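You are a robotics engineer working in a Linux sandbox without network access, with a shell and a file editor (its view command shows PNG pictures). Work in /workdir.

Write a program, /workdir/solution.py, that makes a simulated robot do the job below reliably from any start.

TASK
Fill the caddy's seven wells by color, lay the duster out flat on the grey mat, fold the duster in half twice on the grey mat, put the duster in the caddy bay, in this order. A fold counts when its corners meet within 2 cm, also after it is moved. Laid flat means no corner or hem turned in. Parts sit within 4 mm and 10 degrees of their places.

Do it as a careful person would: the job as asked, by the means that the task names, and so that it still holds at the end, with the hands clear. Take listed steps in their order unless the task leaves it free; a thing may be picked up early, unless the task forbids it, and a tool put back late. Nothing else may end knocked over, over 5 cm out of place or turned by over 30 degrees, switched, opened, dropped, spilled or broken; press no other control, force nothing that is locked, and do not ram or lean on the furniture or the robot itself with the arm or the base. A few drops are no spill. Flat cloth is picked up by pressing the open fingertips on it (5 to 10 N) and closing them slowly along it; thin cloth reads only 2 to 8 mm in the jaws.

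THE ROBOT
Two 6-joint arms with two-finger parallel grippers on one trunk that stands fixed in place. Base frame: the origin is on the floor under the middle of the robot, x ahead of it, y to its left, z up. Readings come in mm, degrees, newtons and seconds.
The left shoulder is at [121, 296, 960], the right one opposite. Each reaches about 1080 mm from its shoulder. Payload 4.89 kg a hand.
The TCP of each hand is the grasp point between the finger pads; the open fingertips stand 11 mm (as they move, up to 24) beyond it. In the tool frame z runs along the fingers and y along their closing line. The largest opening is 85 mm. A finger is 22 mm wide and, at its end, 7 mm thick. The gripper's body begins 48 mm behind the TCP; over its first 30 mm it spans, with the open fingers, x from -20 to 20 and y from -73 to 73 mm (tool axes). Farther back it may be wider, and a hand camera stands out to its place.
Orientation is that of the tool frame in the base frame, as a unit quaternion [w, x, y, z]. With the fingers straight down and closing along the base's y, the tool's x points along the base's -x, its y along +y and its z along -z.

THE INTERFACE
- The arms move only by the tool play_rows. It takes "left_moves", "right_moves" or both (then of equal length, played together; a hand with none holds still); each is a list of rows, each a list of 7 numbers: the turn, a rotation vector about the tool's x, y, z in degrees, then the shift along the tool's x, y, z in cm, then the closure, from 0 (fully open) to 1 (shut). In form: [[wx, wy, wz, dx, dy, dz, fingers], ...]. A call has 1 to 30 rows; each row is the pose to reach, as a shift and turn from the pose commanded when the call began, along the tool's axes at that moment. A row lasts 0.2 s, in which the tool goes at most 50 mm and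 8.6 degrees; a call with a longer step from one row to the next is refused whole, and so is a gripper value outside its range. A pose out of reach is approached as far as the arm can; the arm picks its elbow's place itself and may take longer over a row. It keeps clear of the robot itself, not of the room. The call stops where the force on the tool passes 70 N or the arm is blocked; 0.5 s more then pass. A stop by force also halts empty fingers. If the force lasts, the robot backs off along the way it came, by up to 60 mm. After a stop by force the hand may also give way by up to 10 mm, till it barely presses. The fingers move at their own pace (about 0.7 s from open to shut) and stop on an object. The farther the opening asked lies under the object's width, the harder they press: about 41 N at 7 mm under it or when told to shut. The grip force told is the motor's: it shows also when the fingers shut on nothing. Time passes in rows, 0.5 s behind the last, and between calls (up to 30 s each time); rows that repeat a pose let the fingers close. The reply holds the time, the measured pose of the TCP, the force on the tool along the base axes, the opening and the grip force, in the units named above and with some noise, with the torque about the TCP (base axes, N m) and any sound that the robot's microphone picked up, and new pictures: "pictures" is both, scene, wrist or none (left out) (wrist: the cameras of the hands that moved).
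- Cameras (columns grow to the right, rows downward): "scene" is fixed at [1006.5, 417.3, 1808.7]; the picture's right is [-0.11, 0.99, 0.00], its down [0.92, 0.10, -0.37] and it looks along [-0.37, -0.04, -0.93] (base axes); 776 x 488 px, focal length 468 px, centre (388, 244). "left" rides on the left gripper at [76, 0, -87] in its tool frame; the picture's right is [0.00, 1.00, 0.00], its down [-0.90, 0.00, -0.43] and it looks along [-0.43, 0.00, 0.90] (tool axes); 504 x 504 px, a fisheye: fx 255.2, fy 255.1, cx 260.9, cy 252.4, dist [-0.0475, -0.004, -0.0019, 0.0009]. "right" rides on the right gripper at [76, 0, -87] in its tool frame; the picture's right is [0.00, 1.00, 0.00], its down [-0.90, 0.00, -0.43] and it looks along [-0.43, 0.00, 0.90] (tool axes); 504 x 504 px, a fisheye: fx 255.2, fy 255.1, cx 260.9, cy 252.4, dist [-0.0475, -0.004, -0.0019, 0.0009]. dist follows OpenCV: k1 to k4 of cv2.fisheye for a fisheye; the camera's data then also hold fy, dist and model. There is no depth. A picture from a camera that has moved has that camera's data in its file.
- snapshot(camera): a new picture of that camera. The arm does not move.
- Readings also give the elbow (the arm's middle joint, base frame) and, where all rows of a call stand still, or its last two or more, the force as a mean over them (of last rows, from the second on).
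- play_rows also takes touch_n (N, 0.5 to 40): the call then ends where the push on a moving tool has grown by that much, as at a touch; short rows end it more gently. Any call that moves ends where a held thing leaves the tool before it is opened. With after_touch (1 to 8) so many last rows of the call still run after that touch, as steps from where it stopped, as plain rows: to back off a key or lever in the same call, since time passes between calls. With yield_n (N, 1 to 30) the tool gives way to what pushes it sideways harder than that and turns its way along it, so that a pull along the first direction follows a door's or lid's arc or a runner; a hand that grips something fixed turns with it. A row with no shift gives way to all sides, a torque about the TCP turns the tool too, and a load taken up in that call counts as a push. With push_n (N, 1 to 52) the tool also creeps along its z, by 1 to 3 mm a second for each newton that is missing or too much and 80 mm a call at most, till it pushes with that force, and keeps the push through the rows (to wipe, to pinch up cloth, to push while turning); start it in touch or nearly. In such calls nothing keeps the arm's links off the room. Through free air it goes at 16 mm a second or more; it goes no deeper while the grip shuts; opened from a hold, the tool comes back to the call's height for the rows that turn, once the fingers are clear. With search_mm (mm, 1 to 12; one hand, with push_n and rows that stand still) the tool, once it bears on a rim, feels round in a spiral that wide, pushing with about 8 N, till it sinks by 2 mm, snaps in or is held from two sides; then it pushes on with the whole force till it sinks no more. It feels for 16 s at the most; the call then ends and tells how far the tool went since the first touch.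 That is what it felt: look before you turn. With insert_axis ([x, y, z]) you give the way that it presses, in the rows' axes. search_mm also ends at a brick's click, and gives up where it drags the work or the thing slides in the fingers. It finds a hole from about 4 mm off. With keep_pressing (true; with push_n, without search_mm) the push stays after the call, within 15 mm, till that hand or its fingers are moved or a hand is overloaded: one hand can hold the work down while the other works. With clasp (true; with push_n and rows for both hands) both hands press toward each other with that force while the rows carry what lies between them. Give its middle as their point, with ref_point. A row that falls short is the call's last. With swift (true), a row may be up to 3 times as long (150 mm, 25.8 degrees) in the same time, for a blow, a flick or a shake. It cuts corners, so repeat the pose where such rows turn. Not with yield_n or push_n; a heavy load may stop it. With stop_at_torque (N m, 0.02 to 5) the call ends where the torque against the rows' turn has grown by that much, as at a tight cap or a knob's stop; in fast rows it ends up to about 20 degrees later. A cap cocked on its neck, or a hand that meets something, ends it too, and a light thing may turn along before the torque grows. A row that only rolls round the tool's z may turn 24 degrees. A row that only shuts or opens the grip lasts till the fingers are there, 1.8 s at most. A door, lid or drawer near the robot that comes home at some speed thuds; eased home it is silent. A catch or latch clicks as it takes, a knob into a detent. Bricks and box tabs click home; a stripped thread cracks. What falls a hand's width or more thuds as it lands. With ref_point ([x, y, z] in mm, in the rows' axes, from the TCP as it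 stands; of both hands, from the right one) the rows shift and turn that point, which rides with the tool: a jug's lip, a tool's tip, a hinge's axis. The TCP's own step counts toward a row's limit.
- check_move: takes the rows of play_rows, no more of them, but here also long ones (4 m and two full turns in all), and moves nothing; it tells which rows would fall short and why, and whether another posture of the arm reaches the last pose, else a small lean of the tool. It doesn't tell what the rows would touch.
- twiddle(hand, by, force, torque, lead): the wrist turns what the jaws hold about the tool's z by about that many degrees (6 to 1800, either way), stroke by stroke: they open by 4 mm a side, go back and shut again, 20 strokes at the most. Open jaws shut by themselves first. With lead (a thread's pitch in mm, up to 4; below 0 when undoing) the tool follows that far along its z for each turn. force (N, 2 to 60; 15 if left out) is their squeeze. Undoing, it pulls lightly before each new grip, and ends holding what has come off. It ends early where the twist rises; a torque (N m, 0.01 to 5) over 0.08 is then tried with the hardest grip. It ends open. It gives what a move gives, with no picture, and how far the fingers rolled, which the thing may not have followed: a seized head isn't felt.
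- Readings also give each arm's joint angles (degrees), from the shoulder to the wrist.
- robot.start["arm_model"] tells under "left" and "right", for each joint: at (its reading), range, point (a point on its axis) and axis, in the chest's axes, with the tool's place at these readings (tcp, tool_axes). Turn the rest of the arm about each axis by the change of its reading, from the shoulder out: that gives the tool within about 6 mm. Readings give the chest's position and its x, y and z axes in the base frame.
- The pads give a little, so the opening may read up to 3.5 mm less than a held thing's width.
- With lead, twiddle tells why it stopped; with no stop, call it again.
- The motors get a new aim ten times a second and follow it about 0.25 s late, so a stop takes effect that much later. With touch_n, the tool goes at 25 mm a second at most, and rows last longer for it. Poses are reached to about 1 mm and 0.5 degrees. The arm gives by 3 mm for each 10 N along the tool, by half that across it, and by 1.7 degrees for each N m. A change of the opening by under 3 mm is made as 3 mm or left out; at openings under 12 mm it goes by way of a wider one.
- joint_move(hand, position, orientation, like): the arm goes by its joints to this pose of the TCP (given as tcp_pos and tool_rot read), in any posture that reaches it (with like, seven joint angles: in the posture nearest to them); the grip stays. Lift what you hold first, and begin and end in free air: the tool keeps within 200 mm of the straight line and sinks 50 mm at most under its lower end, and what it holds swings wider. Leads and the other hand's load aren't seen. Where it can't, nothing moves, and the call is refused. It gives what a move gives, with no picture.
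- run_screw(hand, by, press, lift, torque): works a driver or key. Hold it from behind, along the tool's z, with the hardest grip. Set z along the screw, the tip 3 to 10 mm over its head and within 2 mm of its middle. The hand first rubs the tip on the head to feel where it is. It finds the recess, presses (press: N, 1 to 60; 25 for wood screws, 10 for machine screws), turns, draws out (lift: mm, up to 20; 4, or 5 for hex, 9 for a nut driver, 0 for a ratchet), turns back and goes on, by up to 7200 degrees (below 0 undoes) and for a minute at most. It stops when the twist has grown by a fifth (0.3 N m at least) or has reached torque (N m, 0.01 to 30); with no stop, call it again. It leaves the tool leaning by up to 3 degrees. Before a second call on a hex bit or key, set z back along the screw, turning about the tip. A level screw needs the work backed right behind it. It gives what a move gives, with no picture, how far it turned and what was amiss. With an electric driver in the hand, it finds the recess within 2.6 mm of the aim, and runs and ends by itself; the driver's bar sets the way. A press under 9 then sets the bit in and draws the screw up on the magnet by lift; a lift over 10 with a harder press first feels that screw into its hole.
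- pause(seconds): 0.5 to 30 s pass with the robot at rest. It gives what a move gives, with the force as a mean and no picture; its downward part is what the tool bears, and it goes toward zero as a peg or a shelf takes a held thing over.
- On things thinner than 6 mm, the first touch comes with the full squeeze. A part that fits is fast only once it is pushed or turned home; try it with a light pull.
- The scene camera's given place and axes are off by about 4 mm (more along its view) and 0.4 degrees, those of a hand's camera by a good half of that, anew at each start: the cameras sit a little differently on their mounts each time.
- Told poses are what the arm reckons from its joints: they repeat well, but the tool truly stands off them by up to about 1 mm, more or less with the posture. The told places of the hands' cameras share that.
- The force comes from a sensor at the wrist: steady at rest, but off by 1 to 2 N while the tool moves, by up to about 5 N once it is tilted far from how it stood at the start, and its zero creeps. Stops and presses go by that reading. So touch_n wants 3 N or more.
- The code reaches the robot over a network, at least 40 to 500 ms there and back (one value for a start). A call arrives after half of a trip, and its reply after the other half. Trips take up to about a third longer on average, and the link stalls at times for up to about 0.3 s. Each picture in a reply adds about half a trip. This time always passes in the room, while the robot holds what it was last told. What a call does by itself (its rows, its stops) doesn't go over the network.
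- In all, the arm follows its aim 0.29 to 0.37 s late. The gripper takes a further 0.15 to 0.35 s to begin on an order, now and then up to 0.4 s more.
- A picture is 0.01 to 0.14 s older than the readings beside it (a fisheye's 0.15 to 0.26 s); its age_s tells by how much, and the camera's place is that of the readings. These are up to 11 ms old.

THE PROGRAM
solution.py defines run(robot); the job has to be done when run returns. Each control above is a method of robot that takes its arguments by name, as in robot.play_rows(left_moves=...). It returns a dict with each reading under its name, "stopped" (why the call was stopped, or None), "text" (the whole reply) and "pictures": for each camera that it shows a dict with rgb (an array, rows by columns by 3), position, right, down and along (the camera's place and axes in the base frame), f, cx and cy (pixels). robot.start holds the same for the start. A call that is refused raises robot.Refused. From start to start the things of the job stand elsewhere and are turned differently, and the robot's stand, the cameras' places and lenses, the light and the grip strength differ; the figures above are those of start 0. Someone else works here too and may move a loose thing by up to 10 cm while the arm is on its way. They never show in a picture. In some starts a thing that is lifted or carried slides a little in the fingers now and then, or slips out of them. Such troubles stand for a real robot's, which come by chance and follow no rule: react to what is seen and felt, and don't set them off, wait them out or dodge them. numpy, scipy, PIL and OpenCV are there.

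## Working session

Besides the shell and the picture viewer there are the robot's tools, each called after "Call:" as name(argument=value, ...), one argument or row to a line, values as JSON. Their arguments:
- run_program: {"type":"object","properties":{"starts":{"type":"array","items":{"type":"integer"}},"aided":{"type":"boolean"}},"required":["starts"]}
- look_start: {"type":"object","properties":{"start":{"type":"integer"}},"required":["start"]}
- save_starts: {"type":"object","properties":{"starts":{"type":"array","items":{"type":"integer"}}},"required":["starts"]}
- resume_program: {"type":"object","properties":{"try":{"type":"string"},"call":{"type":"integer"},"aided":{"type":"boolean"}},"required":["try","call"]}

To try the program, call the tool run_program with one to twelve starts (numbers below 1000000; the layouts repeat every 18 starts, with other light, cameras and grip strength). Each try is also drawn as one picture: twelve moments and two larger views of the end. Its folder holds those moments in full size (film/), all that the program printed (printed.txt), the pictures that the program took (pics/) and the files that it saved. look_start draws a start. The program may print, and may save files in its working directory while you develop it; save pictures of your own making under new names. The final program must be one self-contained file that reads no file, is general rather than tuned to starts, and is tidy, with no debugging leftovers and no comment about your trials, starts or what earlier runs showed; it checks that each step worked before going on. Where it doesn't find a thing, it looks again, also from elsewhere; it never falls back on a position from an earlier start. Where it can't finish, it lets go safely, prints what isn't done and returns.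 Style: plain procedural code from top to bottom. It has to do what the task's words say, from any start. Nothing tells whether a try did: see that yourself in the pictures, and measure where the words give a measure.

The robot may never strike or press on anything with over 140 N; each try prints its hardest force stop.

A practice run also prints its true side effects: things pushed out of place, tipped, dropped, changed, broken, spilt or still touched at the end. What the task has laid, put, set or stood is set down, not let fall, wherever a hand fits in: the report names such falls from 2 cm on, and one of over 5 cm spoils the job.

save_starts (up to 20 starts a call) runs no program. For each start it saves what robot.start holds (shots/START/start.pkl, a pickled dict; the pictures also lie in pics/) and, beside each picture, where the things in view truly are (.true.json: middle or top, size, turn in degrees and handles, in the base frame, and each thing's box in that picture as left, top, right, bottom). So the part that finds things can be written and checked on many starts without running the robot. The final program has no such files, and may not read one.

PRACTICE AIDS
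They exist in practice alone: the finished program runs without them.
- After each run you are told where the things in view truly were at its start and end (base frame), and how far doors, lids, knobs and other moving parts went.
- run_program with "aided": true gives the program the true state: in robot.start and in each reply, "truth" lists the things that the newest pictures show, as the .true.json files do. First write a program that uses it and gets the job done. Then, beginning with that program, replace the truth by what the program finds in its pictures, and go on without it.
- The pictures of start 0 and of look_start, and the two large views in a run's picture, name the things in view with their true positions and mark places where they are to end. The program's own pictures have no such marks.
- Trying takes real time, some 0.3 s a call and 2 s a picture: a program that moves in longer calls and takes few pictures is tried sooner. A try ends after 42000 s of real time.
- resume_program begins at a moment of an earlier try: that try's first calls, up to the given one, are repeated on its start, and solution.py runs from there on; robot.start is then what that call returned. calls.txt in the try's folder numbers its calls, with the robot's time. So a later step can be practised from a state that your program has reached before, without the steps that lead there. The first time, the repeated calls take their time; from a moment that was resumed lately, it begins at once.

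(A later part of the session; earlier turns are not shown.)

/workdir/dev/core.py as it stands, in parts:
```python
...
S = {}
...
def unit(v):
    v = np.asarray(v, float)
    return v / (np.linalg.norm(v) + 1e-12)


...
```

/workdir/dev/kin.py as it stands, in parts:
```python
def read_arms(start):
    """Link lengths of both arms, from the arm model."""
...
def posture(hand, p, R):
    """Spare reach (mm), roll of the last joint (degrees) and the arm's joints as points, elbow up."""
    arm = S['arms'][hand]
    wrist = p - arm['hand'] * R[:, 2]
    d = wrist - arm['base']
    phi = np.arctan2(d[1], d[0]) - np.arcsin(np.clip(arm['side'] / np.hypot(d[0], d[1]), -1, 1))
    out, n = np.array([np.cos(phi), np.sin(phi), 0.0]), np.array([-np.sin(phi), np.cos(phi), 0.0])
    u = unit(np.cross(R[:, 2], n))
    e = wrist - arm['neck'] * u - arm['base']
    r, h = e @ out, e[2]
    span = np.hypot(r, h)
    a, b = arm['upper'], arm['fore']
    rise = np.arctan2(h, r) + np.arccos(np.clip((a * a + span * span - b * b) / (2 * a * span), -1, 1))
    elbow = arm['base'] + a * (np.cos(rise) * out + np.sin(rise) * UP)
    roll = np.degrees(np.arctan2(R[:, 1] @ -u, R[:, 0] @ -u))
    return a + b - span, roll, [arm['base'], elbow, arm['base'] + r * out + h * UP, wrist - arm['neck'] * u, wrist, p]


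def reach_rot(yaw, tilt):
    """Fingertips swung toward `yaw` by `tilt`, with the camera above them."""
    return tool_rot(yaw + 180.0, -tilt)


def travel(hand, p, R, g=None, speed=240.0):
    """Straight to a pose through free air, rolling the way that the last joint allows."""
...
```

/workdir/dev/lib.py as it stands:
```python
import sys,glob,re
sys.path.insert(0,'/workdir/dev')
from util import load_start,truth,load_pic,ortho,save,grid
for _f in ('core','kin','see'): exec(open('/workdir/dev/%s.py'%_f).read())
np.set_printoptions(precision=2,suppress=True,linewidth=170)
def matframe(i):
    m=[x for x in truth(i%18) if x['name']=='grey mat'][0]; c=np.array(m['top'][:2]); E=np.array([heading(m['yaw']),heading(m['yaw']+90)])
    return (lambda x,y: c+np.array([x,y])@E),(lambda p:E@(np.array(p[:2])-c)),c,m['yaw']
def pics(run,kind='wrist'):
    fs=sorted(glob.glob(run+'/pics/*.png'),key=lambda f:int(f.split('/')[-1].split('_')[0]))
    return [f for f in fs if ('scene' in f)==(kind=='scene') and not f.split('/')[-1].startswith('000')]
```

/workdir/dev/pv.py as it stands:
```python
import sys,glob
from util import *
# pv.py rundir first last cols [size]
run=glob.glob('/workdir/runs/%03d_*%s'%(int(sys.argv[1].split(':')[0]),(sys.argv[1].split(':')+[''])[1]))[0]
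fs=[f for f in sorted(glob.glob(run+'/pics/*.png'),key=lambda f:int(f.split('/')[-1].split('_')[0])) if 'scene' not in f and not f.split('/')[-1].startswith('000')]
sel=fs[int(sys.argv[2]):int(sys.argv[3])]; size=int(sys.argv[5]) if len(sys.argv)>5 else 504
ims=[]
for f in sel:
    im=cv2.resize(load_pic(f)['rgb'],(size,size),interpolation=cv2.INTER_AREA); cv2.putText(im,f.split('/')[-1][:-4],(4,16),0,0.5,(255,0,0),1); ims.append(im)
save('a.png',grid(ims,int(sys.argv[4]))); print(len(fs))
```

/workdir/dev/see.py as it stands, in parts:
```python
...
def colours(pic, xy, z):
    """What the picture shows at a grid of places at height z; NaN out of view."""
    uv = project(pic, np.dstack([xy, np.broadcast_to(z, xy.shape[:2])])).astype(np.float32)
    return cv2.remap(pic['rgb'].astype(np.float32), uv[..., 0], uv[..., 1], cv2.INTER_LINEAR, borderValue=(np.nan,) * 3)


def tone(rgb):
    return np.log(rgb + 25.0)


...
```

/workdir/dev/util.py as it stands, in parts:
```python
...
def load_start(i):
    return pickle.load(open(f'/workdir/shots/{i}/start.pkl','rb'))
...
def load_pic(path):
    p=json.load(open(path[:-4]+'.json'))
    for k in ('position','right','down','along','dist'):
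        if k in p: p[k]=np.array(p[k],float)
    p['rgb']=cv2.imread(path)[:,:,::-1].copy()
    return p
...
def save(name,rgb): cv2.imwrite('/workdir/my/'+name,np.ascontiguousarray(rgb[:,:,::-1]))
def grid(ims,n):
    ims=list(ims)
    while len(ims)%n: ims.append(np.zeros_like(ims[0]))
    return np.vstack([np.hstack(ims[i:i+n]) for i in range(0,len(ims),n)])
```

Call:
run_program(
  starts=[0,3],
  aided=true,
)

```text
start 0: the program ran to its end; ended at 190 s after 110 calls; force stops 0; side effects: none; picture: runs/018_start0/film.png
truly, at the start (base frame, mm): paint pot middle [902.0, 544.0, 746.0], turned -174.0 degrees; paint pot middle [1018.0, 430.0, 746.0], turned 88.0 degrees; paint pot middle [834.0, 450.0, 746.0], turned -53.0 degrees; wax stick middle [976.0, 555.0, 745.0], turned -111.0 degrees; wax stick middle [899.0, 426.0, 745.0], turned 79.0 degrees; wax stick middle [957.0, 597.0, 745.0], turned 116.0 degrees; wax stick middle [907.0, 341.0, 745.0], turned 9.0 degrees; duster middle [750.0, 270.0, 736.0], its own corners [[678.0, 295.0, 721.0], [650.0, 208.0, 721.0], [849.0, 327.0, 722.0], [785.0, 398.0, 722.0]], 35% lying open; grey mat top [582.0, 547.0, 722.0], turned -45.0 degrees; caddy bay top [862.0, 108.0, 726.0], turned -45.0 degrees
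truly, at the end (base frame, mm): paint pot middle [1002.0, 251.0, 752.0], turned 169.0 degrees; paint pot middle [1047.0, 202.0, 752.0], turned 76.0 degrees; paint pot middle [957.0, 301.0, 752.0], turned -63.0 degrees; wax stick middle [967.0, 586.0, 730.0], turned -162.0 degrees; wax stick middle [973.0, 191.0, 751.0], turned 90.0 degrees; duster middle [750.0, 270.0, 736.0], its own corners [[678.0, 295.0, 721.0], [650.0, 208.0, 721.0], [849.0, 327.0, 722.0], [785.0, 398.0, 722.0]], 35% lying open; grey mat top [582.0, 547.0, 722.0], turned -45.0 degrees; caddy bay top [860.0, 119.0, 726.0], turned -47.0 degrees; touch-up caddy middle [905.0, 162.0, 738.0], turned -47.0 degrees
d pose now lies on the row's line, as far along as the tool got
 search 726.2 [-6.5 -1.8] [ 5.4 -1.6  7.2] None clock: 98.5|left_tcp_pos: [991.7, 250.1, 778.4]|left_tool_rot: [0.091, 0.907, -0.292, 0.291]|left_force: [5.4, -1.6, 7.2]|left_mean force: [1.6, 1.54, 6.87]|left_torque: [-0.34, 0.15, -0.11]|left_grip_width: 38.8|left_finger_force: 39.8|left_joint angles: [-3.2, 66.3, 0.0, 55.1, 150.6, 68.9, 146.7]|left_elbow: [448.9, 435.0, 1130.9]|right_tcp_pos: [356.4, -123.2, 1049.6]|right_tool_rot: [0.001, -0
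 now [([503.0, 81.0, 752.0], 0)]
part 19 seen-true [3.4 1.5] 8.9 1.0
 w 19.2 18.8 [1.5 1.7 2.3] held [0.  0.6] 9.53 0.62 well [-3.1  3. ] 9.93 0.9
 off 2 touch at 746.1 [1.5 1.7 0.3] stopped in row 3 (left hand): the force on the tool changed by as much as was asked; the commanded pose now lies on the row's line, as far along as the tool got
 search 726.8 [ 0.8 -0.7] [1.  1.8 0.9] stopped in row 5 (left hand): it sank and bears again, or is held from two sides; the commanded pose is now the measured one clock: 123.6|left_tcp_pos: [966.3, 190.8, 777.0]|left_tool_rot: [0.102, 0.896, -0.323, 0.288]|left_force: [1.0, 1.8, 0.9]|left_mean force: [-0.56, 0.45, 6.54]|left_torque: [-0.2, 0.15, -0.17]|left_grip_width: 18.8|left_finger_force: 41.4|left_joint angles: [0.4, 64.7, 0.0, 58.8, 152.7, 68.5, 146.3]|left_elbow: [444.2, 410.1, 1142.0]|right_tcp_pos: [356.6, -123.2, 1049.6]|right_tool_rot: [0.0, -0.3
 now [([527.0, 21.0, 751.0], 0)]
part 19 seen-true [3.7 0.9] 8.9 0.89
SHORT stopped in row 3 (left hand): the held thing left the tool; the comman []
 w 19.2 0.0 [1.3 1.8 0.6] held [ 1.  -2.4] 9.59 0.49 well [-2.4  3.4] 9.85 0.76
 off 3.5 touch at 719.9 [-0.1  1.5  4.4] None
 now []
part 39 seen-true [3.5 0.6] 18.5 1.0
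 w 38.8 38.8 [1.4 1.8 0.5] held [ 3.2 -0.3] 20.22 0.64 well [0.7 3.5] 20.79 0.5
 off 3 touch at 744.6 [2.  0.6 0.2] stopped in row 4 (left hand): the force on the tool changed by as much as was asked; the commanded pose now lies on the row's line, as far along as the tool got
 search 726.3 [ 1.8 -5.5] [4.7 5.2 6.2] None clock: 185.7|left_tcp_pos: [1043.8, 203.0, 778.5]|left_tool_rot: [0.095, 0.902, -0.307, 0.289]|left_force: [4.7, 5.2, 6.2]|left_mean force: [1.18, 1.4, 6.7]|left_torque: [-0.24, 0.12, -0.2]|left_grip_width: 38.8|left_finger_force: 41.3|left_joint angles: [-0.1, 77.1, 0.0, 32.1, 138.8, 69.7, 147.9]|left_elbow: [474.2, 413.0, 1054.9]|right_tcp_pos: [356.5, -123.2, 1049.6]|right_tool_rot: [0.0, -0.38
 now [([573.0, 85.0, 752.0], 0)]

start 3: the program ran to its end; ended at 220 s after 111 calls; force stops 0; side effects: none; picture: runs/018_start3/film.png
truly, at the start (base frame, mm): paint pot middle [931.0, -249.0, 746.0], turned -151.0 degrees; paint pot middle [926.0, -325.0, 746.0], turned 73.0 degrees; paint pot middle [1018.0, -252.0, 746.0], turned 13.0 degrees; wax stick middle [869.0, -263.0, 745.0], turned -116.0 degrees; wax stick middle [827.0, -264.0, 745.0], turned -18.0 degrees; wax stick middle [1026.0, -364.0, 745.0], turned 45.0 degrees; wax stick middle [830.0, -346.0, 745.0], turned -105.0 degrees; duster middle [654.0, -272.0, 735.0], its own corners [[638.0, -208.0, 721.0], [557.0, -256.0, 721.0], [773.0, -309.0, 721.0], [727.0, -180.0, 722.0]], 32% lying open; grey mat top [798.0, 25.0, 722.0], turned -90.0 degrees; caddy bay top [686.0, -483.0, 726.0], turned -90.0 degrees; touch-up caddy middle [748.0, -483.0, 738.0], turned -90.0 degrees
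truly, at the end (base frame, mm): paint pot middle [879.0, -489.0, 752.0], turned -169.0 degrees; paint pot middle [968.0, -306.0, 739.0], turned 148.0 degrees; paint pot middle [826.0, -542.0, 765.0], turned -46.0 degrees; wax stick middle [812.0, -507.0, 751.0], turned -138.0 degrees; wax stick middle [816.0, -459.0, 751.0], turned -32.0 degrees; wax stick middle [878.0, -552.0, 747.0], turned 149.0 degrees; wax stick middle [823.0, -408.0, 751.0], turned -115.0 degrees; duster middle [654.0, -272.0, 735.0], its own corners [[638.0, -208.0, 721.0], [557.0, -256.0, 721.0], [773.0, -309.0, 721.0], [727.0, -180.0, 722.0]], 32% lying open; grey mat top [798.0, 25.0, 722.0], turned -90.0 degrees; caddy bay top [685.0, -471.0, 726.0], turned -96.0 degrees; touch-up caddy middle [747.0, -477.0, 738.0], turned -96.0 degrees
pos: [381.5, 690.8, 1050.1]|left_tool_rot: [-0.002, -0.341, 0.94, 0.0]|left_force: [0.0, 0.0, -0.1]|left_mean force: [0.02, 0.13, -0.02]|left_torque: [0.0, -0.01, -0.01]|left_grip_width: 85.1|left_finger_force: 0.0|left_joint angles: [-58.6, -11.3, 0.0, 113.8, 102.3, 90.2, -18.7]|left_elbow: [22.0, 344.8, 1377.1]|right_tcp_pos: [874.6, -491.2, 777.5]|right_tool_rot: [-0.049, 
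 now [([514.0, 82.0, 752.0], 0)]
part 19 seen-true [-0.4  2.8] 8.9 1.0
SHORT stopped in row 11 (right hand): the arm was blocked (forearm on someth []
 w 19.2 18.8 [-1.3  2.6 -1.1] held [0.9 2.1] 10.71 0.67 well [-2.5  0.8] 9.63 0.56
SHORT stopped in row 4 (right hand): the arm was blocked (forearm on somethi []
 off 3.5 touch at 776.1 [-0.9  2.3 -1.1] stopped in row 3 (right hand): the force on the tool changed by as much as was asked; the commanded pose now lies on the row's line, as far along as the tool got
 search 776.1 [13.2 40.1] [-0.8  4.6  6.3] None clock: 187.0|left_tcp_pos: [381.4, 690.6, 1050.4]|left_tool_rot: [-0.002, -0.341, 0.94, 0.0]|left_force: [-0.1, 0.1, -0.2]|left_mean force: [-0.03, 0.08, -0.31]|left_torque: [-0.01, -0.03, -0.01]|left_grip_width: 85.1|left_finger_force: 0.1|left_joint angles: [-58.6, -11.4, 0.0, 113.7, 102.2, 90.2, -18.7]|left_elbow: [22.0, 345.1, 1376.8]|right_tcp_pos: [822.4, -517.7, 826.3]|right_tool_rot: [-0.0
 now []
part 39 seen-true [-0.8  2.1] 18.8 0.96
SHORT stopped in row 13 (right hand): the arm was blocked (forearm on someth []
 w 39.1 39.1 [ 0.   1.7 -1.3] held [-0.   1.7] 18.27 0.74 well [ 0.9 -1.2] 20.84 0.49
SHORT stopped in row 3 (right hand): the arm was blocked (forearm on somethi []
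 off 3 touch at 778.3 [ 0.2  2.1 -0.3] stopped in row 3 (right hand): the force on the tool changed by as much as was asked; the commanded pose now lies on the row's line, as far along as the tool got
 search 778.0 [-21.4  40.7] [-0.1  2.8 -2.7] stopped in row 5 (right hand): the arm was blocked (forearm on something outside); the commanded pose is now the measured one clock: 216.2|left_tcp_pos: [382.4, 690.5, 1050.0]|left_tool_rot: [-0.003, -0.341, 0.94, 0.0]|left_force: [-0.2, 0.3, -0.1]|left_mean force: [-0.09, 0.21, -0.28]|left_torque: [-0.03, -0.03, -0.01]|left_grip_width: 85.1|left_finger_force: 0.1|left_joint angles: [-58.5, -11.4, 0.0, 113.7, 102.2, 90.2, -18.6]|left_elbow: [22.0, 345.1, 1376.8]|right_tcp_pos: [856.1, -512.3, 830.2]|right_tool_rot: [-0.0
SHORT stopped in row 3 (right hand): the arm was blocked; the commanded pose []
 now []
```

```bash
cd /workdir; for r in 018_start0 018_start3; do cut -c1-150 runs/$r/printed.txt; done; cd dev; python3 pv.py 18:t0 0 12 4 378
```

```text
part 39 seen-true [2.8 1.4] 18.6 1.0
 w 38.8 38.8 [1.2 1.5 0.5] held [ 0.5 -0.3] 19.44 0.54 well [ 2.2 -0.8] 19.56 0.9
 off 0 touch at 726.5 [1.7 1.  1.2] stopped in row 10 (left hand): the force on the tool changed by as much as was asked; the commanded pose now lies 
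 now [([440.0, 83.0, 752.0], 0)]
part 19 seen-true [3.6 0.4] 8.8 1.0
 w 19.2 18.8 [1.6 1.2 0.5] held [3.  0.1] 10.75 0.53 well [ 2.5 -0.4] 9.97 0.99
 off 0 touch at 725.5 [1.6 1.1 0.4] stopped in row 10 (left hand): the force on the tool changed by as much as was asked; the commanded pose now lies 
 now [([431.0, 18.0, 751.0], 0)]
part 19 seen-true [3.6 0.7] 8.8 0.96
 w 18.8 18.8 [1.3 1.5 0.4] held [0.4 0.5] 9.62 0.57 well [1.5 0.4] 9.89 0.99
 off 1 touch at 744.7 [1.1 1.2 0.7] stopped in row 4 (left hand): the force on the tool changed by as much as was asked; the commanded pose now lies o
 search 726.0 [ 0.2 -0.2] [1.2 1.7 0.6] stopped in row 5 (left hand): it sank and bears again, or is held from two sides; the commanded pose is now th
 now [([482.0, 21.0, 751.0], 0)]
part 39 seen-true [3.3 0.8] 18.8 0.99
 w 38.8 38.8 [1.8 1.5 2.8] held [-0.6  1.1] 19.89 0.49 well [1.8 1.8] 19.58 0.96
 off 1.5 touch at 744.2 [ 1.   0.8 -0.4] stopped in row 4 (left hand): the force on the tool changed by as much as was asked; the commanded pose now l
 search 726.2 [-6.5 -1.8] [ 5.4 -1.6  7.2] None clock: 98.5|left_tcp_pos: [991.7, 250.1, 778.4]|left_tool_rot: [0.091, 0.907, -0.292, 0.291]|left_forc
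 now [([503.0, 81.0, 752.0], 0)]
part 19 seen-true [3.4 1.5] 8.9 1.0
 w 19.2 18.8 [1.5 1.7 2.3] held [0.  0.6] 9.53 0.62 well [-3.1  3. ] 9.93 0.9
 off 2 touch at 746.1 [1.5 1.7 0.3] stopped in row 3 (left hand): the force on the tool changed by as much as was asked; the commanded pose now lies o
 search 726.8 [ 0.8 -0.7] [1.  1.8 0.9] stopped in row 5 (left hand): it sank and bears again, or is held from two sides; the commanded pose is now th
 now [([527.0, 21.0, 751.0], 0)]
part 19 seen-true [3.7 0.9] 8.9 0.89
SHORT stopped in row 3 (left hand): the held thing left the tool; the comman []
 w 19.2 0.0 [1.3 1.8 0.6] held [ 1.  -2.4] 9.59 0.49 well [-2.4  3.4] 9.85 0.76
 off 3.5 touch at 719.9 [-0.1  1.5  4.4] None
 now []
part 39 seen-true [3.5 0.6] 18.5 1.0
 w 38.8 38.8 [1.4 1.8 0.5] held [ 3.2 -0.3] 20.22 0.64 well [0.7 3.5] 20.79 0.5
 off 3 touch at 744.6 [2.  0.6 0.2] stopped in row 4 (left hand): the force on the tool changed by as much as was asked; the commanded pose now lies o
 search 726.3 [ 1.8 -5.5] [4.7 5.2 6.2] None clock: 185.7|left_tcp_pos: [1043.8, 203.0, 778.5]|left_tool_rot: [0.095, 0.902, -0.307, 0.289]|left_force
 now [([573.0, 85.0, 752.0], 0)]
part 19 seen-true [0.3 2.6] 8.8 1.0
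 w 18.8 18.8 [-0.8  2.7 -1.2] held [-0.3  1.9] 8.59 0.92 well [-0.9  3.1] 9.91 0.96
 off 0 touch at 725.6 [-0.9  2.3 -0.2] stopped in row 10 (right hand): the force on the tool changed by as much as was asked; the commanded pose now l
 now [([432.0, 18.0, 751.0], 0)]
part 19 seen-true [0.5 3. ] 8.9 1.0
 w 19.2 19.2 [-0.4  1.8 -0.9] held [0.1 2.2] 10.67 0.53 well [-0.9  3.4] 9.78 0.96
 off 1 touch at 744.5 [-0.1  1.6 -1.9] stopped in row 4 (right hand): the force on the tool changed by as much as was asked; the commanded pose now li
 search 724.0 [-1.6 -5.8] [5.7 2.6 5.8] None clock: 61.7|left_tcp_pos: [381.9, 690.4, 1049.7]|left_tool_rot: [-0.002, -0.341, 0.94, 0.0]|left_force: [
 now [([488.0, 14.0, 751.0], 0)]
part 19 seen-true [-0.5  2.5] 8.8 0.99
 w 18.8 18.8 [-0.5  2.2 -0.6] held [1.1 1.9] 10.46 0.57 well [-0.8  0.5] 7.71 0.44
 off 2 touch at 745.8 [-0.1  2.5 -1.3] stopped in row 3 (right hand): the force on the tool changed by as much as was asked; the commanded pose now li
 search 725.2 [-4.9 -2.4] [-1.3  2.7  0.6] stopped in row 5 (right hand): it sank and bears again, or is held from two sides; the commanded pose is no
 now [([535.0, 12.0, 751.0], 0)]
part 39 seen-true [0.1 2.4] 18.7 0.93
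SHORT stopped in row 3 (right hand): the held thing left the tool; the comma []
 w 38.8 0.0 [-0.1  1.8 -0.9] held [-0.9 -1.2] 18.93 0.38 well [-1.6 -4.4] 19.65 0.94
 off 0 touch at 717.0 [-0.3  2.1 -1.5] None
 now []
part 39 seen-true [-1.   6.4] 19.0 0.99
 w 38.8 38.8 [-0.5  2.3 -1.1] held [-2.   0.3] 21.04 0.46 well [-5.9 -1.5] 19.58 0.97
 off 1.5 touch at 746.0 [-0.1  2.2 -0.9] stopped in row 3 (right hand): the force on the tool changed by as much as was asked; the commanded pose now 
 search 725.3 [ 2.3 -5.9] [-0.1  2.1 -0.9] stopped in row 5 (right hand): it sank and bears again, or is held from two sides; the commanded pose is no
 now [([514.0, 82.0, 752.0], 0)]
part 19 seen-true [-0.4  2.8] 8.9 1.0
SHORT stopped in row 11 (right hand): the arm was blocked (forearm on someth []
 w 19.2 18.8 [-1.3  2.6 -1.1] held [0.9 2.1] 10.71 0.67 well [-2.5  0.8] 9.63 0.56
SHORT stopped in row 4 (right hand): the arm was blocked (forearm on somethi []
 off 3.5 touch at 776.1 [-0.9  2.3 -1.1] stopped in row 3 (right hand): the force on the tool changed by as much as was asked; the commanded pose now 
 search 776.1 [13.2 40.1] [-0.8  4.6  6.3] None clock: 187.0|left_tcp_pos: [381.4, 690.6, 1050.4]|left_tool_rot: [-0.002, -0.341, 0.94, 0.0]|left_forc
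 now []
part 39 seen-true [-0.8  2.1] 18.8 0.96
SHORT stopped in row 13 (right hand): the arm was blocked (forearm on someth []
 w 39.1 39.1 [ 0.   1.7 -1.3] held [-0.   1.7] 18.27 0.74 well [ 0.9 -1.2] 20.84 0.49
SHORT stopped in row 3 (right hand): the arm was blocked (forearm on somethi []
 off 3 touch at 778.3 [ 0.2  2.1 -0.3] stopped in row 3 (right hand): the force on the tool changed by as much as was asked; the commanded pose now li
 search 778.0 [-21.4  40.7] [-0.1  2.8 -2.7] stopped in row 5 (right hand): the arm was blocked (forearm on something outside); the commanded pose is 
SHORT stopped in row 3 (right hand): the arm was blocked; the commanded pose []
 now []
21
```

View /workdir/my/a.png

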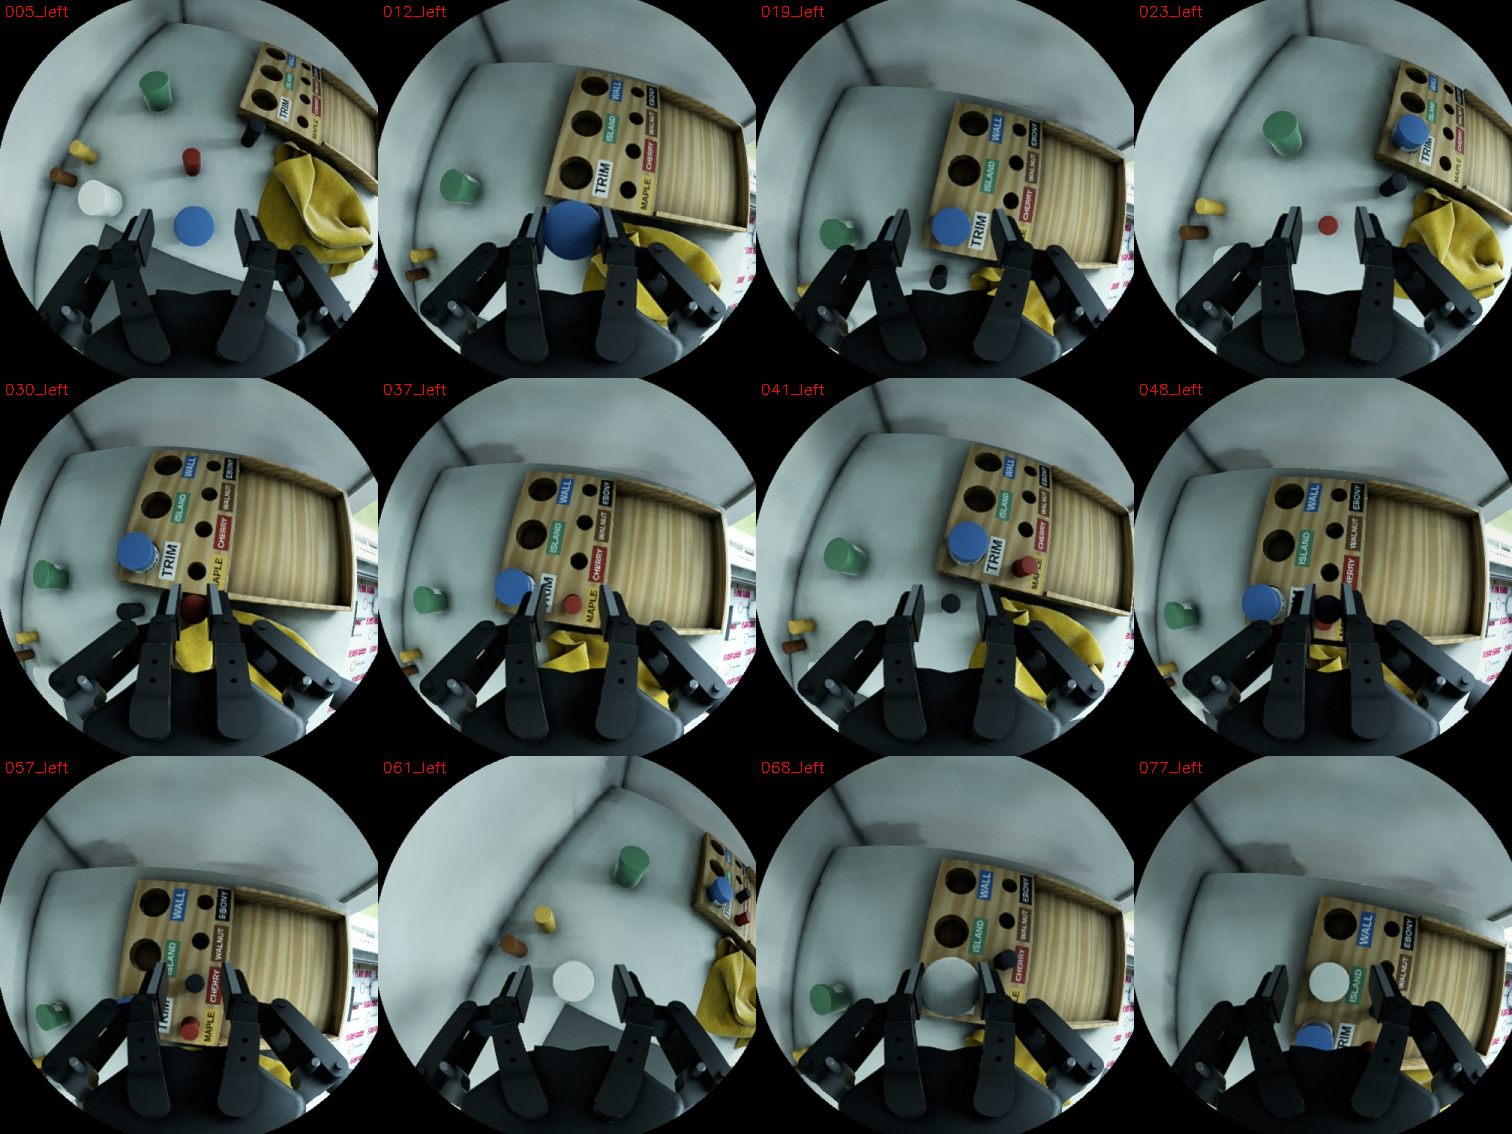

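View /workdir/runs/018_start3/film.png

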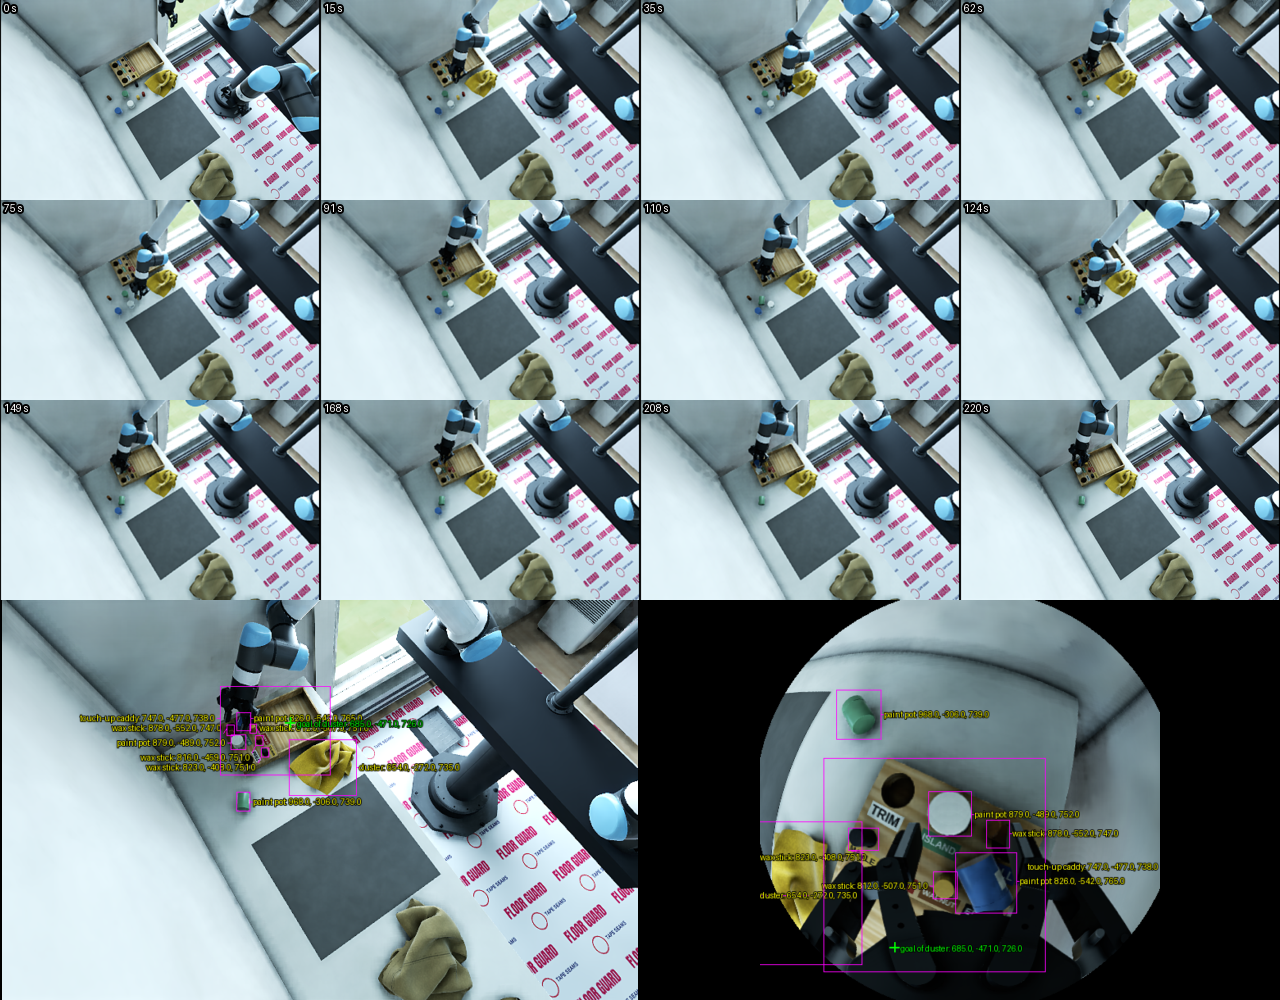

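```bash
cd /workdir/dev; grep -n -i "block\|left the tool" ../runs/018_start3/calls.txt | cut -c1-260 | head; cat > /tmp/v4.py <<'E'
exec(open('/workdir/dev/lib.py').read())
S['arms']=read_arms(load_start(3)); M,toM,c,yaw=matframe(3)
fs=pics('/workdir/runs/018_start3')
for f in fs[-9:]:
    p=load_pic(f); z=0.9*p['along']-0.43*p['down']; z=unit(z); y=p['right']; R=np.column_stack([np.cross(y,z),y,z]); tcp=p['position']-R@[76,0,-87]
    m,roll,J=posture('right',tcp,R)
    print(f[-14:],[(*toM(j).round().astype(int).tolist(),int(j[2])) for j in J[1:]])
ims=[]
for run,ks in (('018_start3',(10,12)),('018_start0',(16,18))):
    fs=pics('/workdir/runs/'+run)
    for k in ks: ims.append(load_pic(fs[k])['rgb'])
save('a.png',cv2.resize(grid(ims,2),None,fx=1.3,fy=1.3,interpolation=cv2.INTER_CUBIC))
E
python3 /tmp/v4.py
```

```text
/081_right.png [(467, -396, 1211), (487, -79, 982), (354, -70, 982), (359, 18, 1029), (278, 129, 830)]
/089_right.png [(558, -485, 1281), (665, -244, 991), (543, -190, 991), (580, -108, 1036), (531, 22, 837)]
/097_right.png [(552, -457, 1260), (656, -185, 998), (531, -137, 998), (563, -55, 1045), (516, 76, 846)]
/100_right.png [(513, -360, 1142), (576, -9, 980), (444, 14, 980), (459, 101, 1028), (392, 223, 830)]
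/107_right.png [(557, -479, 1277), (662, -239, 986), (539, -186, 986), (574, -105, 1032), (529, 28, 835)]
/116_right.png [(549, -511, 1303), (670, -248, 1039), (548, -192, 1039), (585, -112, 1086), (543, 24, 891)]
/119_right.png [(468, -353, 1138), (489, 5, 980), (355, 13, 980), (360, 100, 1029), (281, 215, 831)]
/126_right.png [(562, -467, 1265), (672, -212, 988), (549, -159, 988), (584, -77, 1034), (537, 54, 836)]
/135_right.png [(562, -464, 1262), (671, -208, 986), (548, -156, 986), (583, -74, 1032), (537, 57, 834)]
```

View /workdir/my/a.png

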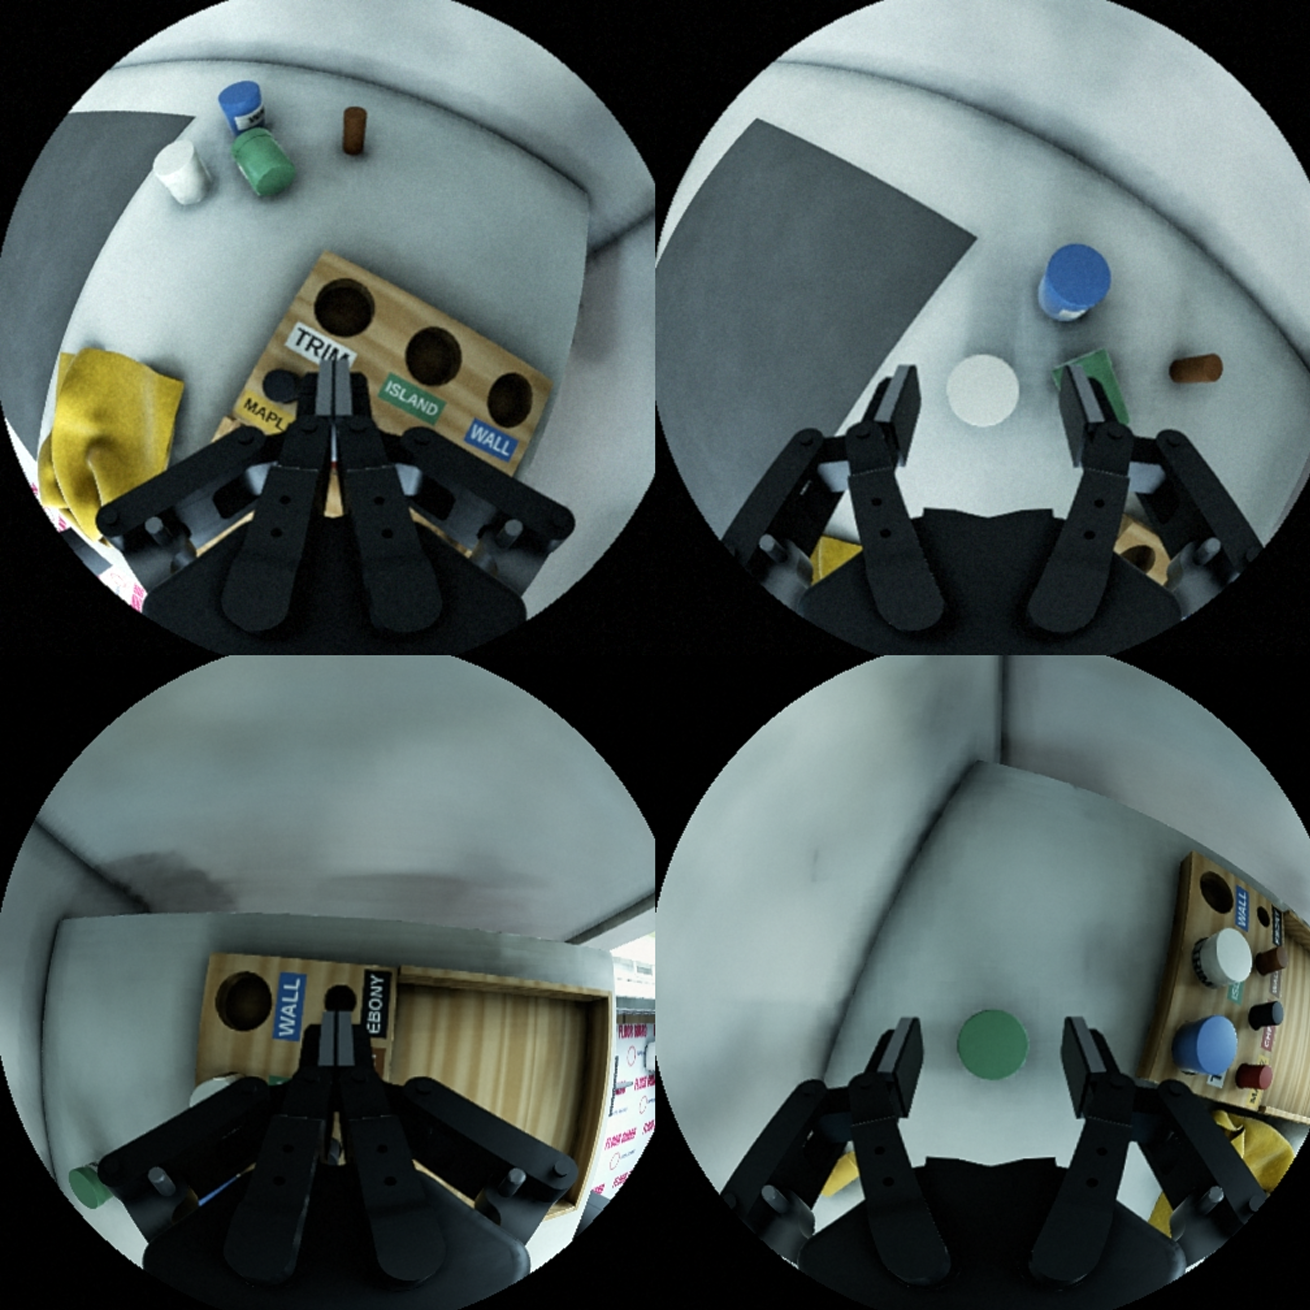

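```bash
cd /workdir/dev; mkdir -p old; cp core.py kin.py aid.py see.py e*.py old/; cat > core.py <<'E'
import cv2
import numpy as np
from scipy import ndimage
from scipy.optimize import least_squares, linear_sum_assignment
from scipy.spatial.transform import Rotation

HANDS = ('left', 'right')
UP = np.array([0.0, 0.0, 1.0])
LENS = np.array([76.0, 0.0, -87.0])        # hand camera, tool frame
TABLE, MAT_TOP = 720.0, 722.0
MAT_HALF = np.array([200.0, 220.0])

S = {}                                     # robot, newest readings and what has been found


class Trouble(Exception):
    """A step that can't be finished."""


# ---------------------------------------------------------------- geometry

def unit(v):
    v = np.asarray(v, float)
    return v / (np.linalg.norm(v) + 1e-12)


def dist(a, b):
    return np.linalg.norm(np.asarray(a)[..., :2] - np.asarray(b)[..., :2], axis=-1)


def at(xy, z):
    return np.array([xy[0], xy[1], z], float)


def heading(deg):
    return np.array([np.cos(np.radians(deg)), np.sin(np.radians(deg))])


def bearing(v):
    return float(np.degrees(np.arctan2(v[1], v[0])))


def wrap(deg):
    return (deg + 180.0) % 360.0 - 180.0


def axes(deg):
    """Rows: the x and y directions of a frame turned by `deg`."""
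    return np.array([heading(deg), heading(deg + 90.0)])


def turn(axis, deg):
    x, y, z = unit(axis)
    K = np.array([[0.0, -z, y], [z, 0.0, -x], [-y, x, 0.0]])
    return np.eye(3) + np.sin(np.radians(deg)) * K + (1.0 - np.cos(np.radians(deg))) * K @ K


def tool_rot(yaw, tilt=0.0):
    """Fingers down, camera behind them as seen along `yaw`, fingertips swung forward by `tilt`."""
    return turn(UP, yaw) @ turn([0, 1, 0], 180.0 - tilt)


def reach_rot(yaw, tilt):
    """Fingertips swung toward `yaw` by `tilt`, with the camera above them."""
    return tool_rot(yaw + 180.0, -tilt)


# ---------------------------------------------------------------- readings and moves, in the bench's frame

def to_bench(p):
    return S['bench'] @ (np.asarray(p, float) - S['origin'])


def note(reply):
    S['now'].update({k: v for k, v in reply.items() if k != 'pictures'})
    return reply


def pose(hand):
    w, x, y, z = S['now'][hand + '_tool_rot']
    return to_bench(S['now'][hand + '_tcp_pos']), S['bench'] @ Rotation.from_quat([x, y, z, w]).as_matrix()


def width(hand):
    return S['now'][hand + '_grip_width']


def force(hand):
    return S['bench'] @ S['now'][hand + '_force']


def closure(opening):
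    return float(np.clip(1.0 - opening / 85.0, 0.0, 1.0))


def finger_length(opening):
    """How far the fingertips stand beyond the TCP."""
    return float(np.interp(opening, [0, 20, 42, 60, 85], [23.5, 23.3, 21.8, 18.5, 10.7]))


def sample(hand, stops, speed):
    """Poses and openings, one for each row, along straight legs through `stops` (place, rotation, opening, rows)."""
    p, R = pose(hand)
    w = S['opening'][hand]
    rows = []
    for stop in stops:
        q, Q, v, n = (old if new is None else new for old, new in zip((p, R, w, 1), (*stop, None, None, None)))
        spin = Rotation.from_matrix(R.T @ Q).as_rotvec()
        n = int(np.ceil(max(n, np.linalg.norm(q - p) / (0.2 * speed), np.degrees(np.linalg.norm(spin)) / 8.0)))
        rows += [(p + t * (q - p), R @ Rotation.from_rotvec(t * spin).as_matrix(), w + t * (v - w)) for t in np.arange(1, n + 1) / n]
        p, R, w = q, Q, v
    return rows


def play(tracks, **options):
    """Plays the rows of one or both hands; tells whether they all ran."""
    n = max(len(track) for track in tracks.values())
    for first in range(0, n, 30):
        moves = {}
        for hand, track in tracks.items():
            p, R = pose(hand)
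            rows = (track + [track[-1]] * n)[first:min(first + 30, n)]
            moves[hand + '_moves'] = [[*np.degrees(Rotation.from_matrix(R.T @ Q).as_rotvec()).tolist(), *(R.T @ (q - p) / 10).tolist(), closure(w)]
                                      for q, Q, w in rows]
            S['opening'][hand] = rows[-1][2]
        reply = note(S['robot'].play_rows(**moves, **options))
        if reply['stopped'] or 'short by' in reply['text']:
            if not options: print('SHORT', (reply['stopped'] or '')[:70], [l[-130:] for l in reply['text'].split('\n') if 'short by' in l]) #DBG
            return False
    return True


def move(hand, *stops, speed=220.0, **options):
    return play({hand: sample(hand, stops, speed)}, **options)


def placed(pic):
    """A picture with its camera's place and axes in the bench's frame."""
    return {**pic, 'position': to_bench(pic['position']), **{k: S['bench'] @ pic[k] for k in ('right', 'down', 'along')}}


def snap(camera):
    pic = placed(note(S['robot'].snapshot(camera=camera))['pictures'][camera])
    pic['position'] = pic['position'] + S['lens_shift'].get(camera, np.zeros(3)) @ [pic['right'], pic['down'], pic['along']]
    return pic


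def begin(robot):
    S.update(robot=robot, now=dict(robot.start), origin=np.zeros(3), bench=np.eye(3), lens_shift={}, arms=read_arms(robot.start))
    S['opening'] = {hand: width(hand) for hand in HANDS}
E
python3 - <<'E'
s=open('/workdir/dev/kin.py').read()
s=s[:s.index('def reach_rot')]
s=s.replace("    arm = S['arms'][hand]\n","    arm = S['arms'][hand]\n    base = to_bench(arm['base'])\n").replace("wrist - arm['base']","wrist - base").replace("u - arm['base']","u - base").replace("elbow = arm['base']","elbow = base").replace("[arm['base'], elbow, arm['base'] + r","[base, elbow, base + r")
s+='''def travel(hand, p, R, opening=None, speed=240.0):
    """Straight to a pose through free air, rolling the way that the last joint allows."""
    p0, R0 = pose(hand)
    r0, r1 = posture(hand, p0, R0)[1], posture(hand, p, R)[1]
    n = int(abs(r1 - r0) // 24) + 1
    stops = []
    for t in np.arange(1, n) / n:
        q, z = p0 + t * (p - p0), unit(R0[:, 2] + t * (R[:, 2] - R0[:, 2]))
        y = unit(np.cross(z, [1.0, 0.0, 0.0]))
        Q = np.column_stack([np.cross(y, z), y, z])
        stops.append((q, Q @ turn(UP, posture(hand, q, Q)[1] - r0 - t * (r1 - r0)), opening))
    return move(hand, *stops, (p, R, opening), speed=speed)
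'''
open('/workdir/dev/kin.py','w').write(s)
E
cat >> see.py <<'E'


def plan_grid(centre, half, step, yaw=0.0):
    """Places of a top view's pixels: columns along the frame's x, rows along its y."""
    xs, ys = (np.arange(-round(h / step), round(h / step) + 1) * step for h in half)
    return np.asarray(centre[:2], float) + np.dstack(np.meshgrid(xs, ys)) @ axes(yaw)


def contrast(image, blur):
    """Light and dark against the surroundings, from -1 to 1; 0 out of view."""
    grey = tone(image.mean(2))
    seen = np.isfinite(grey).astype(np.float32)
    grey = np.nan_to_num(grey)
    around = cv2.GaussianBlur(grey, (0, 0), blur) / (cv2.GaussianBlur(seen, (0, 0), blur) + 1e-6)
    return (np.tanh((grey - around) / 0.15) * seen).astype(np.float32)


def best_match(field, grid, pattern, yaws):
    """Score, place and turn at which a pattern fits a top view best."""
    side = int(np.hypot(*pattern.shape)) // 2
    middle = (np.array(pattern.shape[::-1]) - 1) / 2
    best = (-1.0, None, None)
    for yaw in yaws:
        A = axes(yaw).T
        turned = cv2.warpAffine(pattern, np.column_stack([A, side - A @ middle]), (2 * side + 1, 2 * side + 1))
        score = cv2.filter2D(field, -1, turned, borderType=cv2.BORDER_CONSTANT) / np.sum(pattern ** 2)
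        spot = np.unravel_index(score.argmax(), score.shape)
        best = max(best, (float(score[spot]), grid[spot], float(yaw)), key=lambda b: b[0])
    return best


def mat_edges(pic, centre, yaw, slack):
    """Points on the mat's outline near a guess of it, with the outward direction there."""
    along = np.linspace(-0.9, 0.9, 30)
    sides = np.array([[1.0, 0.0], [0.0, 1.0], [-1.0, 0.0], [0.0, -1.0]])
    spots = np.concatenate([(side + along[:, None] * side[::-1]) * MAT_HALF for side in sides]) @ axes(yaw) + centre
    outward = np.repeat(sides, len(along), axis=0)
    steps = np.arange(-slack - 3, slack + 3.1, 0.5)
    strip = colours(pic, spots[:, None] + (outward @ axes(yaw))[:, None] * steps[None, :, None], MAT_TOP).mean(2)
    rise = cv2.GaussianBlur(np.nan_to_num(strip[:, 12:] - strip[:, :-12]), (9, 1), 2.0)
    good = (rise.max(1) > 25) & np.isfinite(strip).all(1)
    return (spots + outward @ axes(yaw) * steps[6:-6][rise.argmax(1)][:, None])[good], outward[good]


def fit_mat(pic, centre, yaw):
    """The mat's middle and turn from its outline, and the share of the outline that fits."""
    for slack in (14.0, 6.0):
        points, outward = mat_edges(pic, centre, yaw, slack)
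        if len(points) < 20:
            return centre, yaw, 0.0
        miss = lambda v: np.sum((points - v[:2]) @ axes(v[2]).T * outward, 1) - abs(outward) @ MAT_HALF * v[3]
        fit = least_squares(miss, [*centre, yaw, 1.0], loss='cauchy', f_scale=1.5).x
        centre, yaw = fit[:2], fit[2]
    return centre, yaw, np.sum(abs(miss(fit)) < 2.5) / 120


def find_mat(pic):
    grid = plan_grid((750.0, 150.0), (600.0, 800.0), 6.0)
    drawn = np.where((abs(plan_grid((0, 0), MAT_HALF + 36, 6.0)) < MAT_HALF).all(2), 60.0, 160.0)
    _, centre, yaw = best_match(contrast(colours(pic, grid, MAT_TOP), 3.0), grid, contrast(drawn[..., None], 3.0), np.arange(0, 180, 3))
    return fit_mat(pic, centre, yaw if heading(yaw + 90.0) @ centre > 0 else yaw - 180.0)
E
cat > parts.py <<'E'


# ---------------------------------------------------------------- the caddy and its parts

POT, STICK = 19.5, 9.5                     # radii
PART_HEIGHT = {POT: 52.0, STICK: 50.0}
DECK, RIM, WELL_FLOOR = 740.0, 745.0, 726.0
WELLS = [(POT, np.array([x, 41.0])) for x in (-68.0, 0.0, 68.0)] + [(STICK, np.array([x, -23.0])) for x in (-75.0, -25.0, 25.0, 75.0)]
LABEL_GAP = {POT: 32.0, STICK: 23.0}       # from a well toward the bay
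DECK_HALF = np.array([99.0, 68.0])
BAY = np.array([0.0, -154.0])              # places on the caddy are told from the middle of its deck


def drawn_deck(step):
    grid = plan_grid((0, 0), DECK_HALF, step)
    hole = np.any([dist(grid, spot) < radius + 0.5 for radius, spot in WELLS], axis=0)
    return np.where(hole, 25.0, 120.0)[..., None]


def find_caddy(pic, centre, half):
    """Score, middle and turn of the caddy's deck in a stretch of the bench."""
    grid = plan_grid(centre, half, 2.5)
    pattern = contrast(S.get('deck', drawn_deck(2.5)), 5.0)
    field = contrast(colours(pic, grid, DECK), 5.0)
    yaw = best_match(field, grid, pattern, np.arange(0, 360, 6))[2]
    return best_match(field, grid, pattern, yaw + np.arange(-4, 5))
E
sed -i "s/for _f in ('core','kin','see')/for _f in ('core','kin','see','parts')/" lib.py
cat >> lib.py <<'E'
class Fake: pass
def fake(i,bench=True):
    r=Fake(); r.start=load_start(i%18); S.clear(); begin(r)
    if bench:
        _,_,c,yaw=matframe(i); S['origin']=at(c,0); S['bench']=turn(UP,-yaw)
    return r
def bpic(f): return placed(load_pic(f))
E
cat > /tmp/v5.py <<'E'
exec(open('/workdir/dev/lib.py').read())
import time
for i in range(18):
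    r=fake(i,False); t=time.time()
    c,yaw,q=find_mat(placed(r.start['pictures']['scene']))
    M,toM,c0,y0=matframe(i); t1=time.time()
    S['origin']=at(c,0); S['bench']=turn(UP,-yaw)
    s,cc,cy=find_caddy(placed(r.start['pictures']['scene']),(0,50),(750,330))
    print(i,toM(c),round(yaw-y0,2),round(q,2),'caddy',round(s,2),cc,cy,'%.1f %.1f'%(t1-t,time.time()-t1))
E
python3 /tmp/v5.py
```

```text
0 [ 6.14 -0.18] 0.12 1.0 caddy 0.95 [510.  40.] 0.0 0.2 0.5
1 [ 4.74 -2.28] -0.01 1.0 caddy 0.9 [507.5  42.5] 0.0 0.2 0.5
2 [-6.06 -2.14] 0.03 1.0 caddy 0.94 [510.  40.] 0.0 0.2 0.5
3 [-2.95 -2.4 ] 0.25 1.0 caddy 0.91 [512.5  40. ] 0.0 0.2 0.5
4 [-5.89 -2.78] 0.41 0.92 caddy 0.94 [512.5  42.5] 0.0 0.2 0.5
5 [-10.64   3.75] 0.27 0.91 caddy 0.92 [507.5  40. ] 0.0 0.2 0.5
6 [5.8 2.5] 0.03 0.92 caddy 0.92 [512.5  42.5] 0.0 0.2 0.5
7 [-3.41 -3.42] 0.24 1.0 caddy 0.9 [510.  40.] 0.0 0.2 0.5
8 [ 0.72 -1.54] -0.11 0.99 caddy 0.77 [507.5  42.5] 0.0 0.2 0.5
9 [4.06 1.6 ] 0.12 1.0 caddy 0.92 [512.5  42.5] 0.0 0.2 0.5
10 [10.76 -3.27] -0.18 1.0 caddy 0.91 [515.   42.5] 0.0 0.2 0.5
11 [9.13 3.23] 0.08 0.89 caddy 0.93 [510.   42.5] 0.0 0.2 0.5
12 [-1.32 -4.34] 0.32 1.0 caddy 0.95 [510.  40.] 0.0 0.2 0.5
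13 [-2.14 -7.85] 0.15 0.98 caddy 0.9 [512.5  42.5] 0.0 0.2 0.5
14 [ 1.42 -3.61] -0.1 0.87 caddy 0.88 [515.  45.] 0.0 0.2 0.5
15 [8.3  5.31] -0.18 1.0 caddy 0.94 [507.5  40. ] 0.0 0.2 0.5
16 [-3.7   5.02] -0.34 0.89 caddy 0.9 [507.5  42.5] 0.0 0.2 0.5
17 [1.49 0.31] 0.03 1.0 caddy 0.91 [507.5  42.5] 0.0 0.2 0.5
```

```bash
cd /workdir/dev; ls ../runs/018_start0/pics | head -8; cat > /tmp/v6.py <<'E'
exec(open('/workdir/dev/lib.py').read())
ims=[]
for run,ks in (('018_start3',(10,12)),('018_start0',(16,18))):
    fs=pics('/workdir/runs/'+run)
    for k in ks:
        p=load_pic(fs[k]); print(p['cx'],p['cy'],p['f'])
        im=p['rgb'][260:380,180:340]; ims.append(cv2.resize((255*(im/255.)**0.6).astype(np.uint8),None,fx=4,fy=4,interpolation=cv2.INTER_CUBIC))
save('a.png',grid(ims,2))
E
python3 /tmp/v6.py
```

```text
000_left.json
000_left.png
000_right.json
000_right.png
000_scene.json
000_scene.png
005_left.json
005_left.png
260.9 252.4 255.2
260.9 252.4 255.2
260.9 252.4 255.2
260.9 252.4 255.2
```

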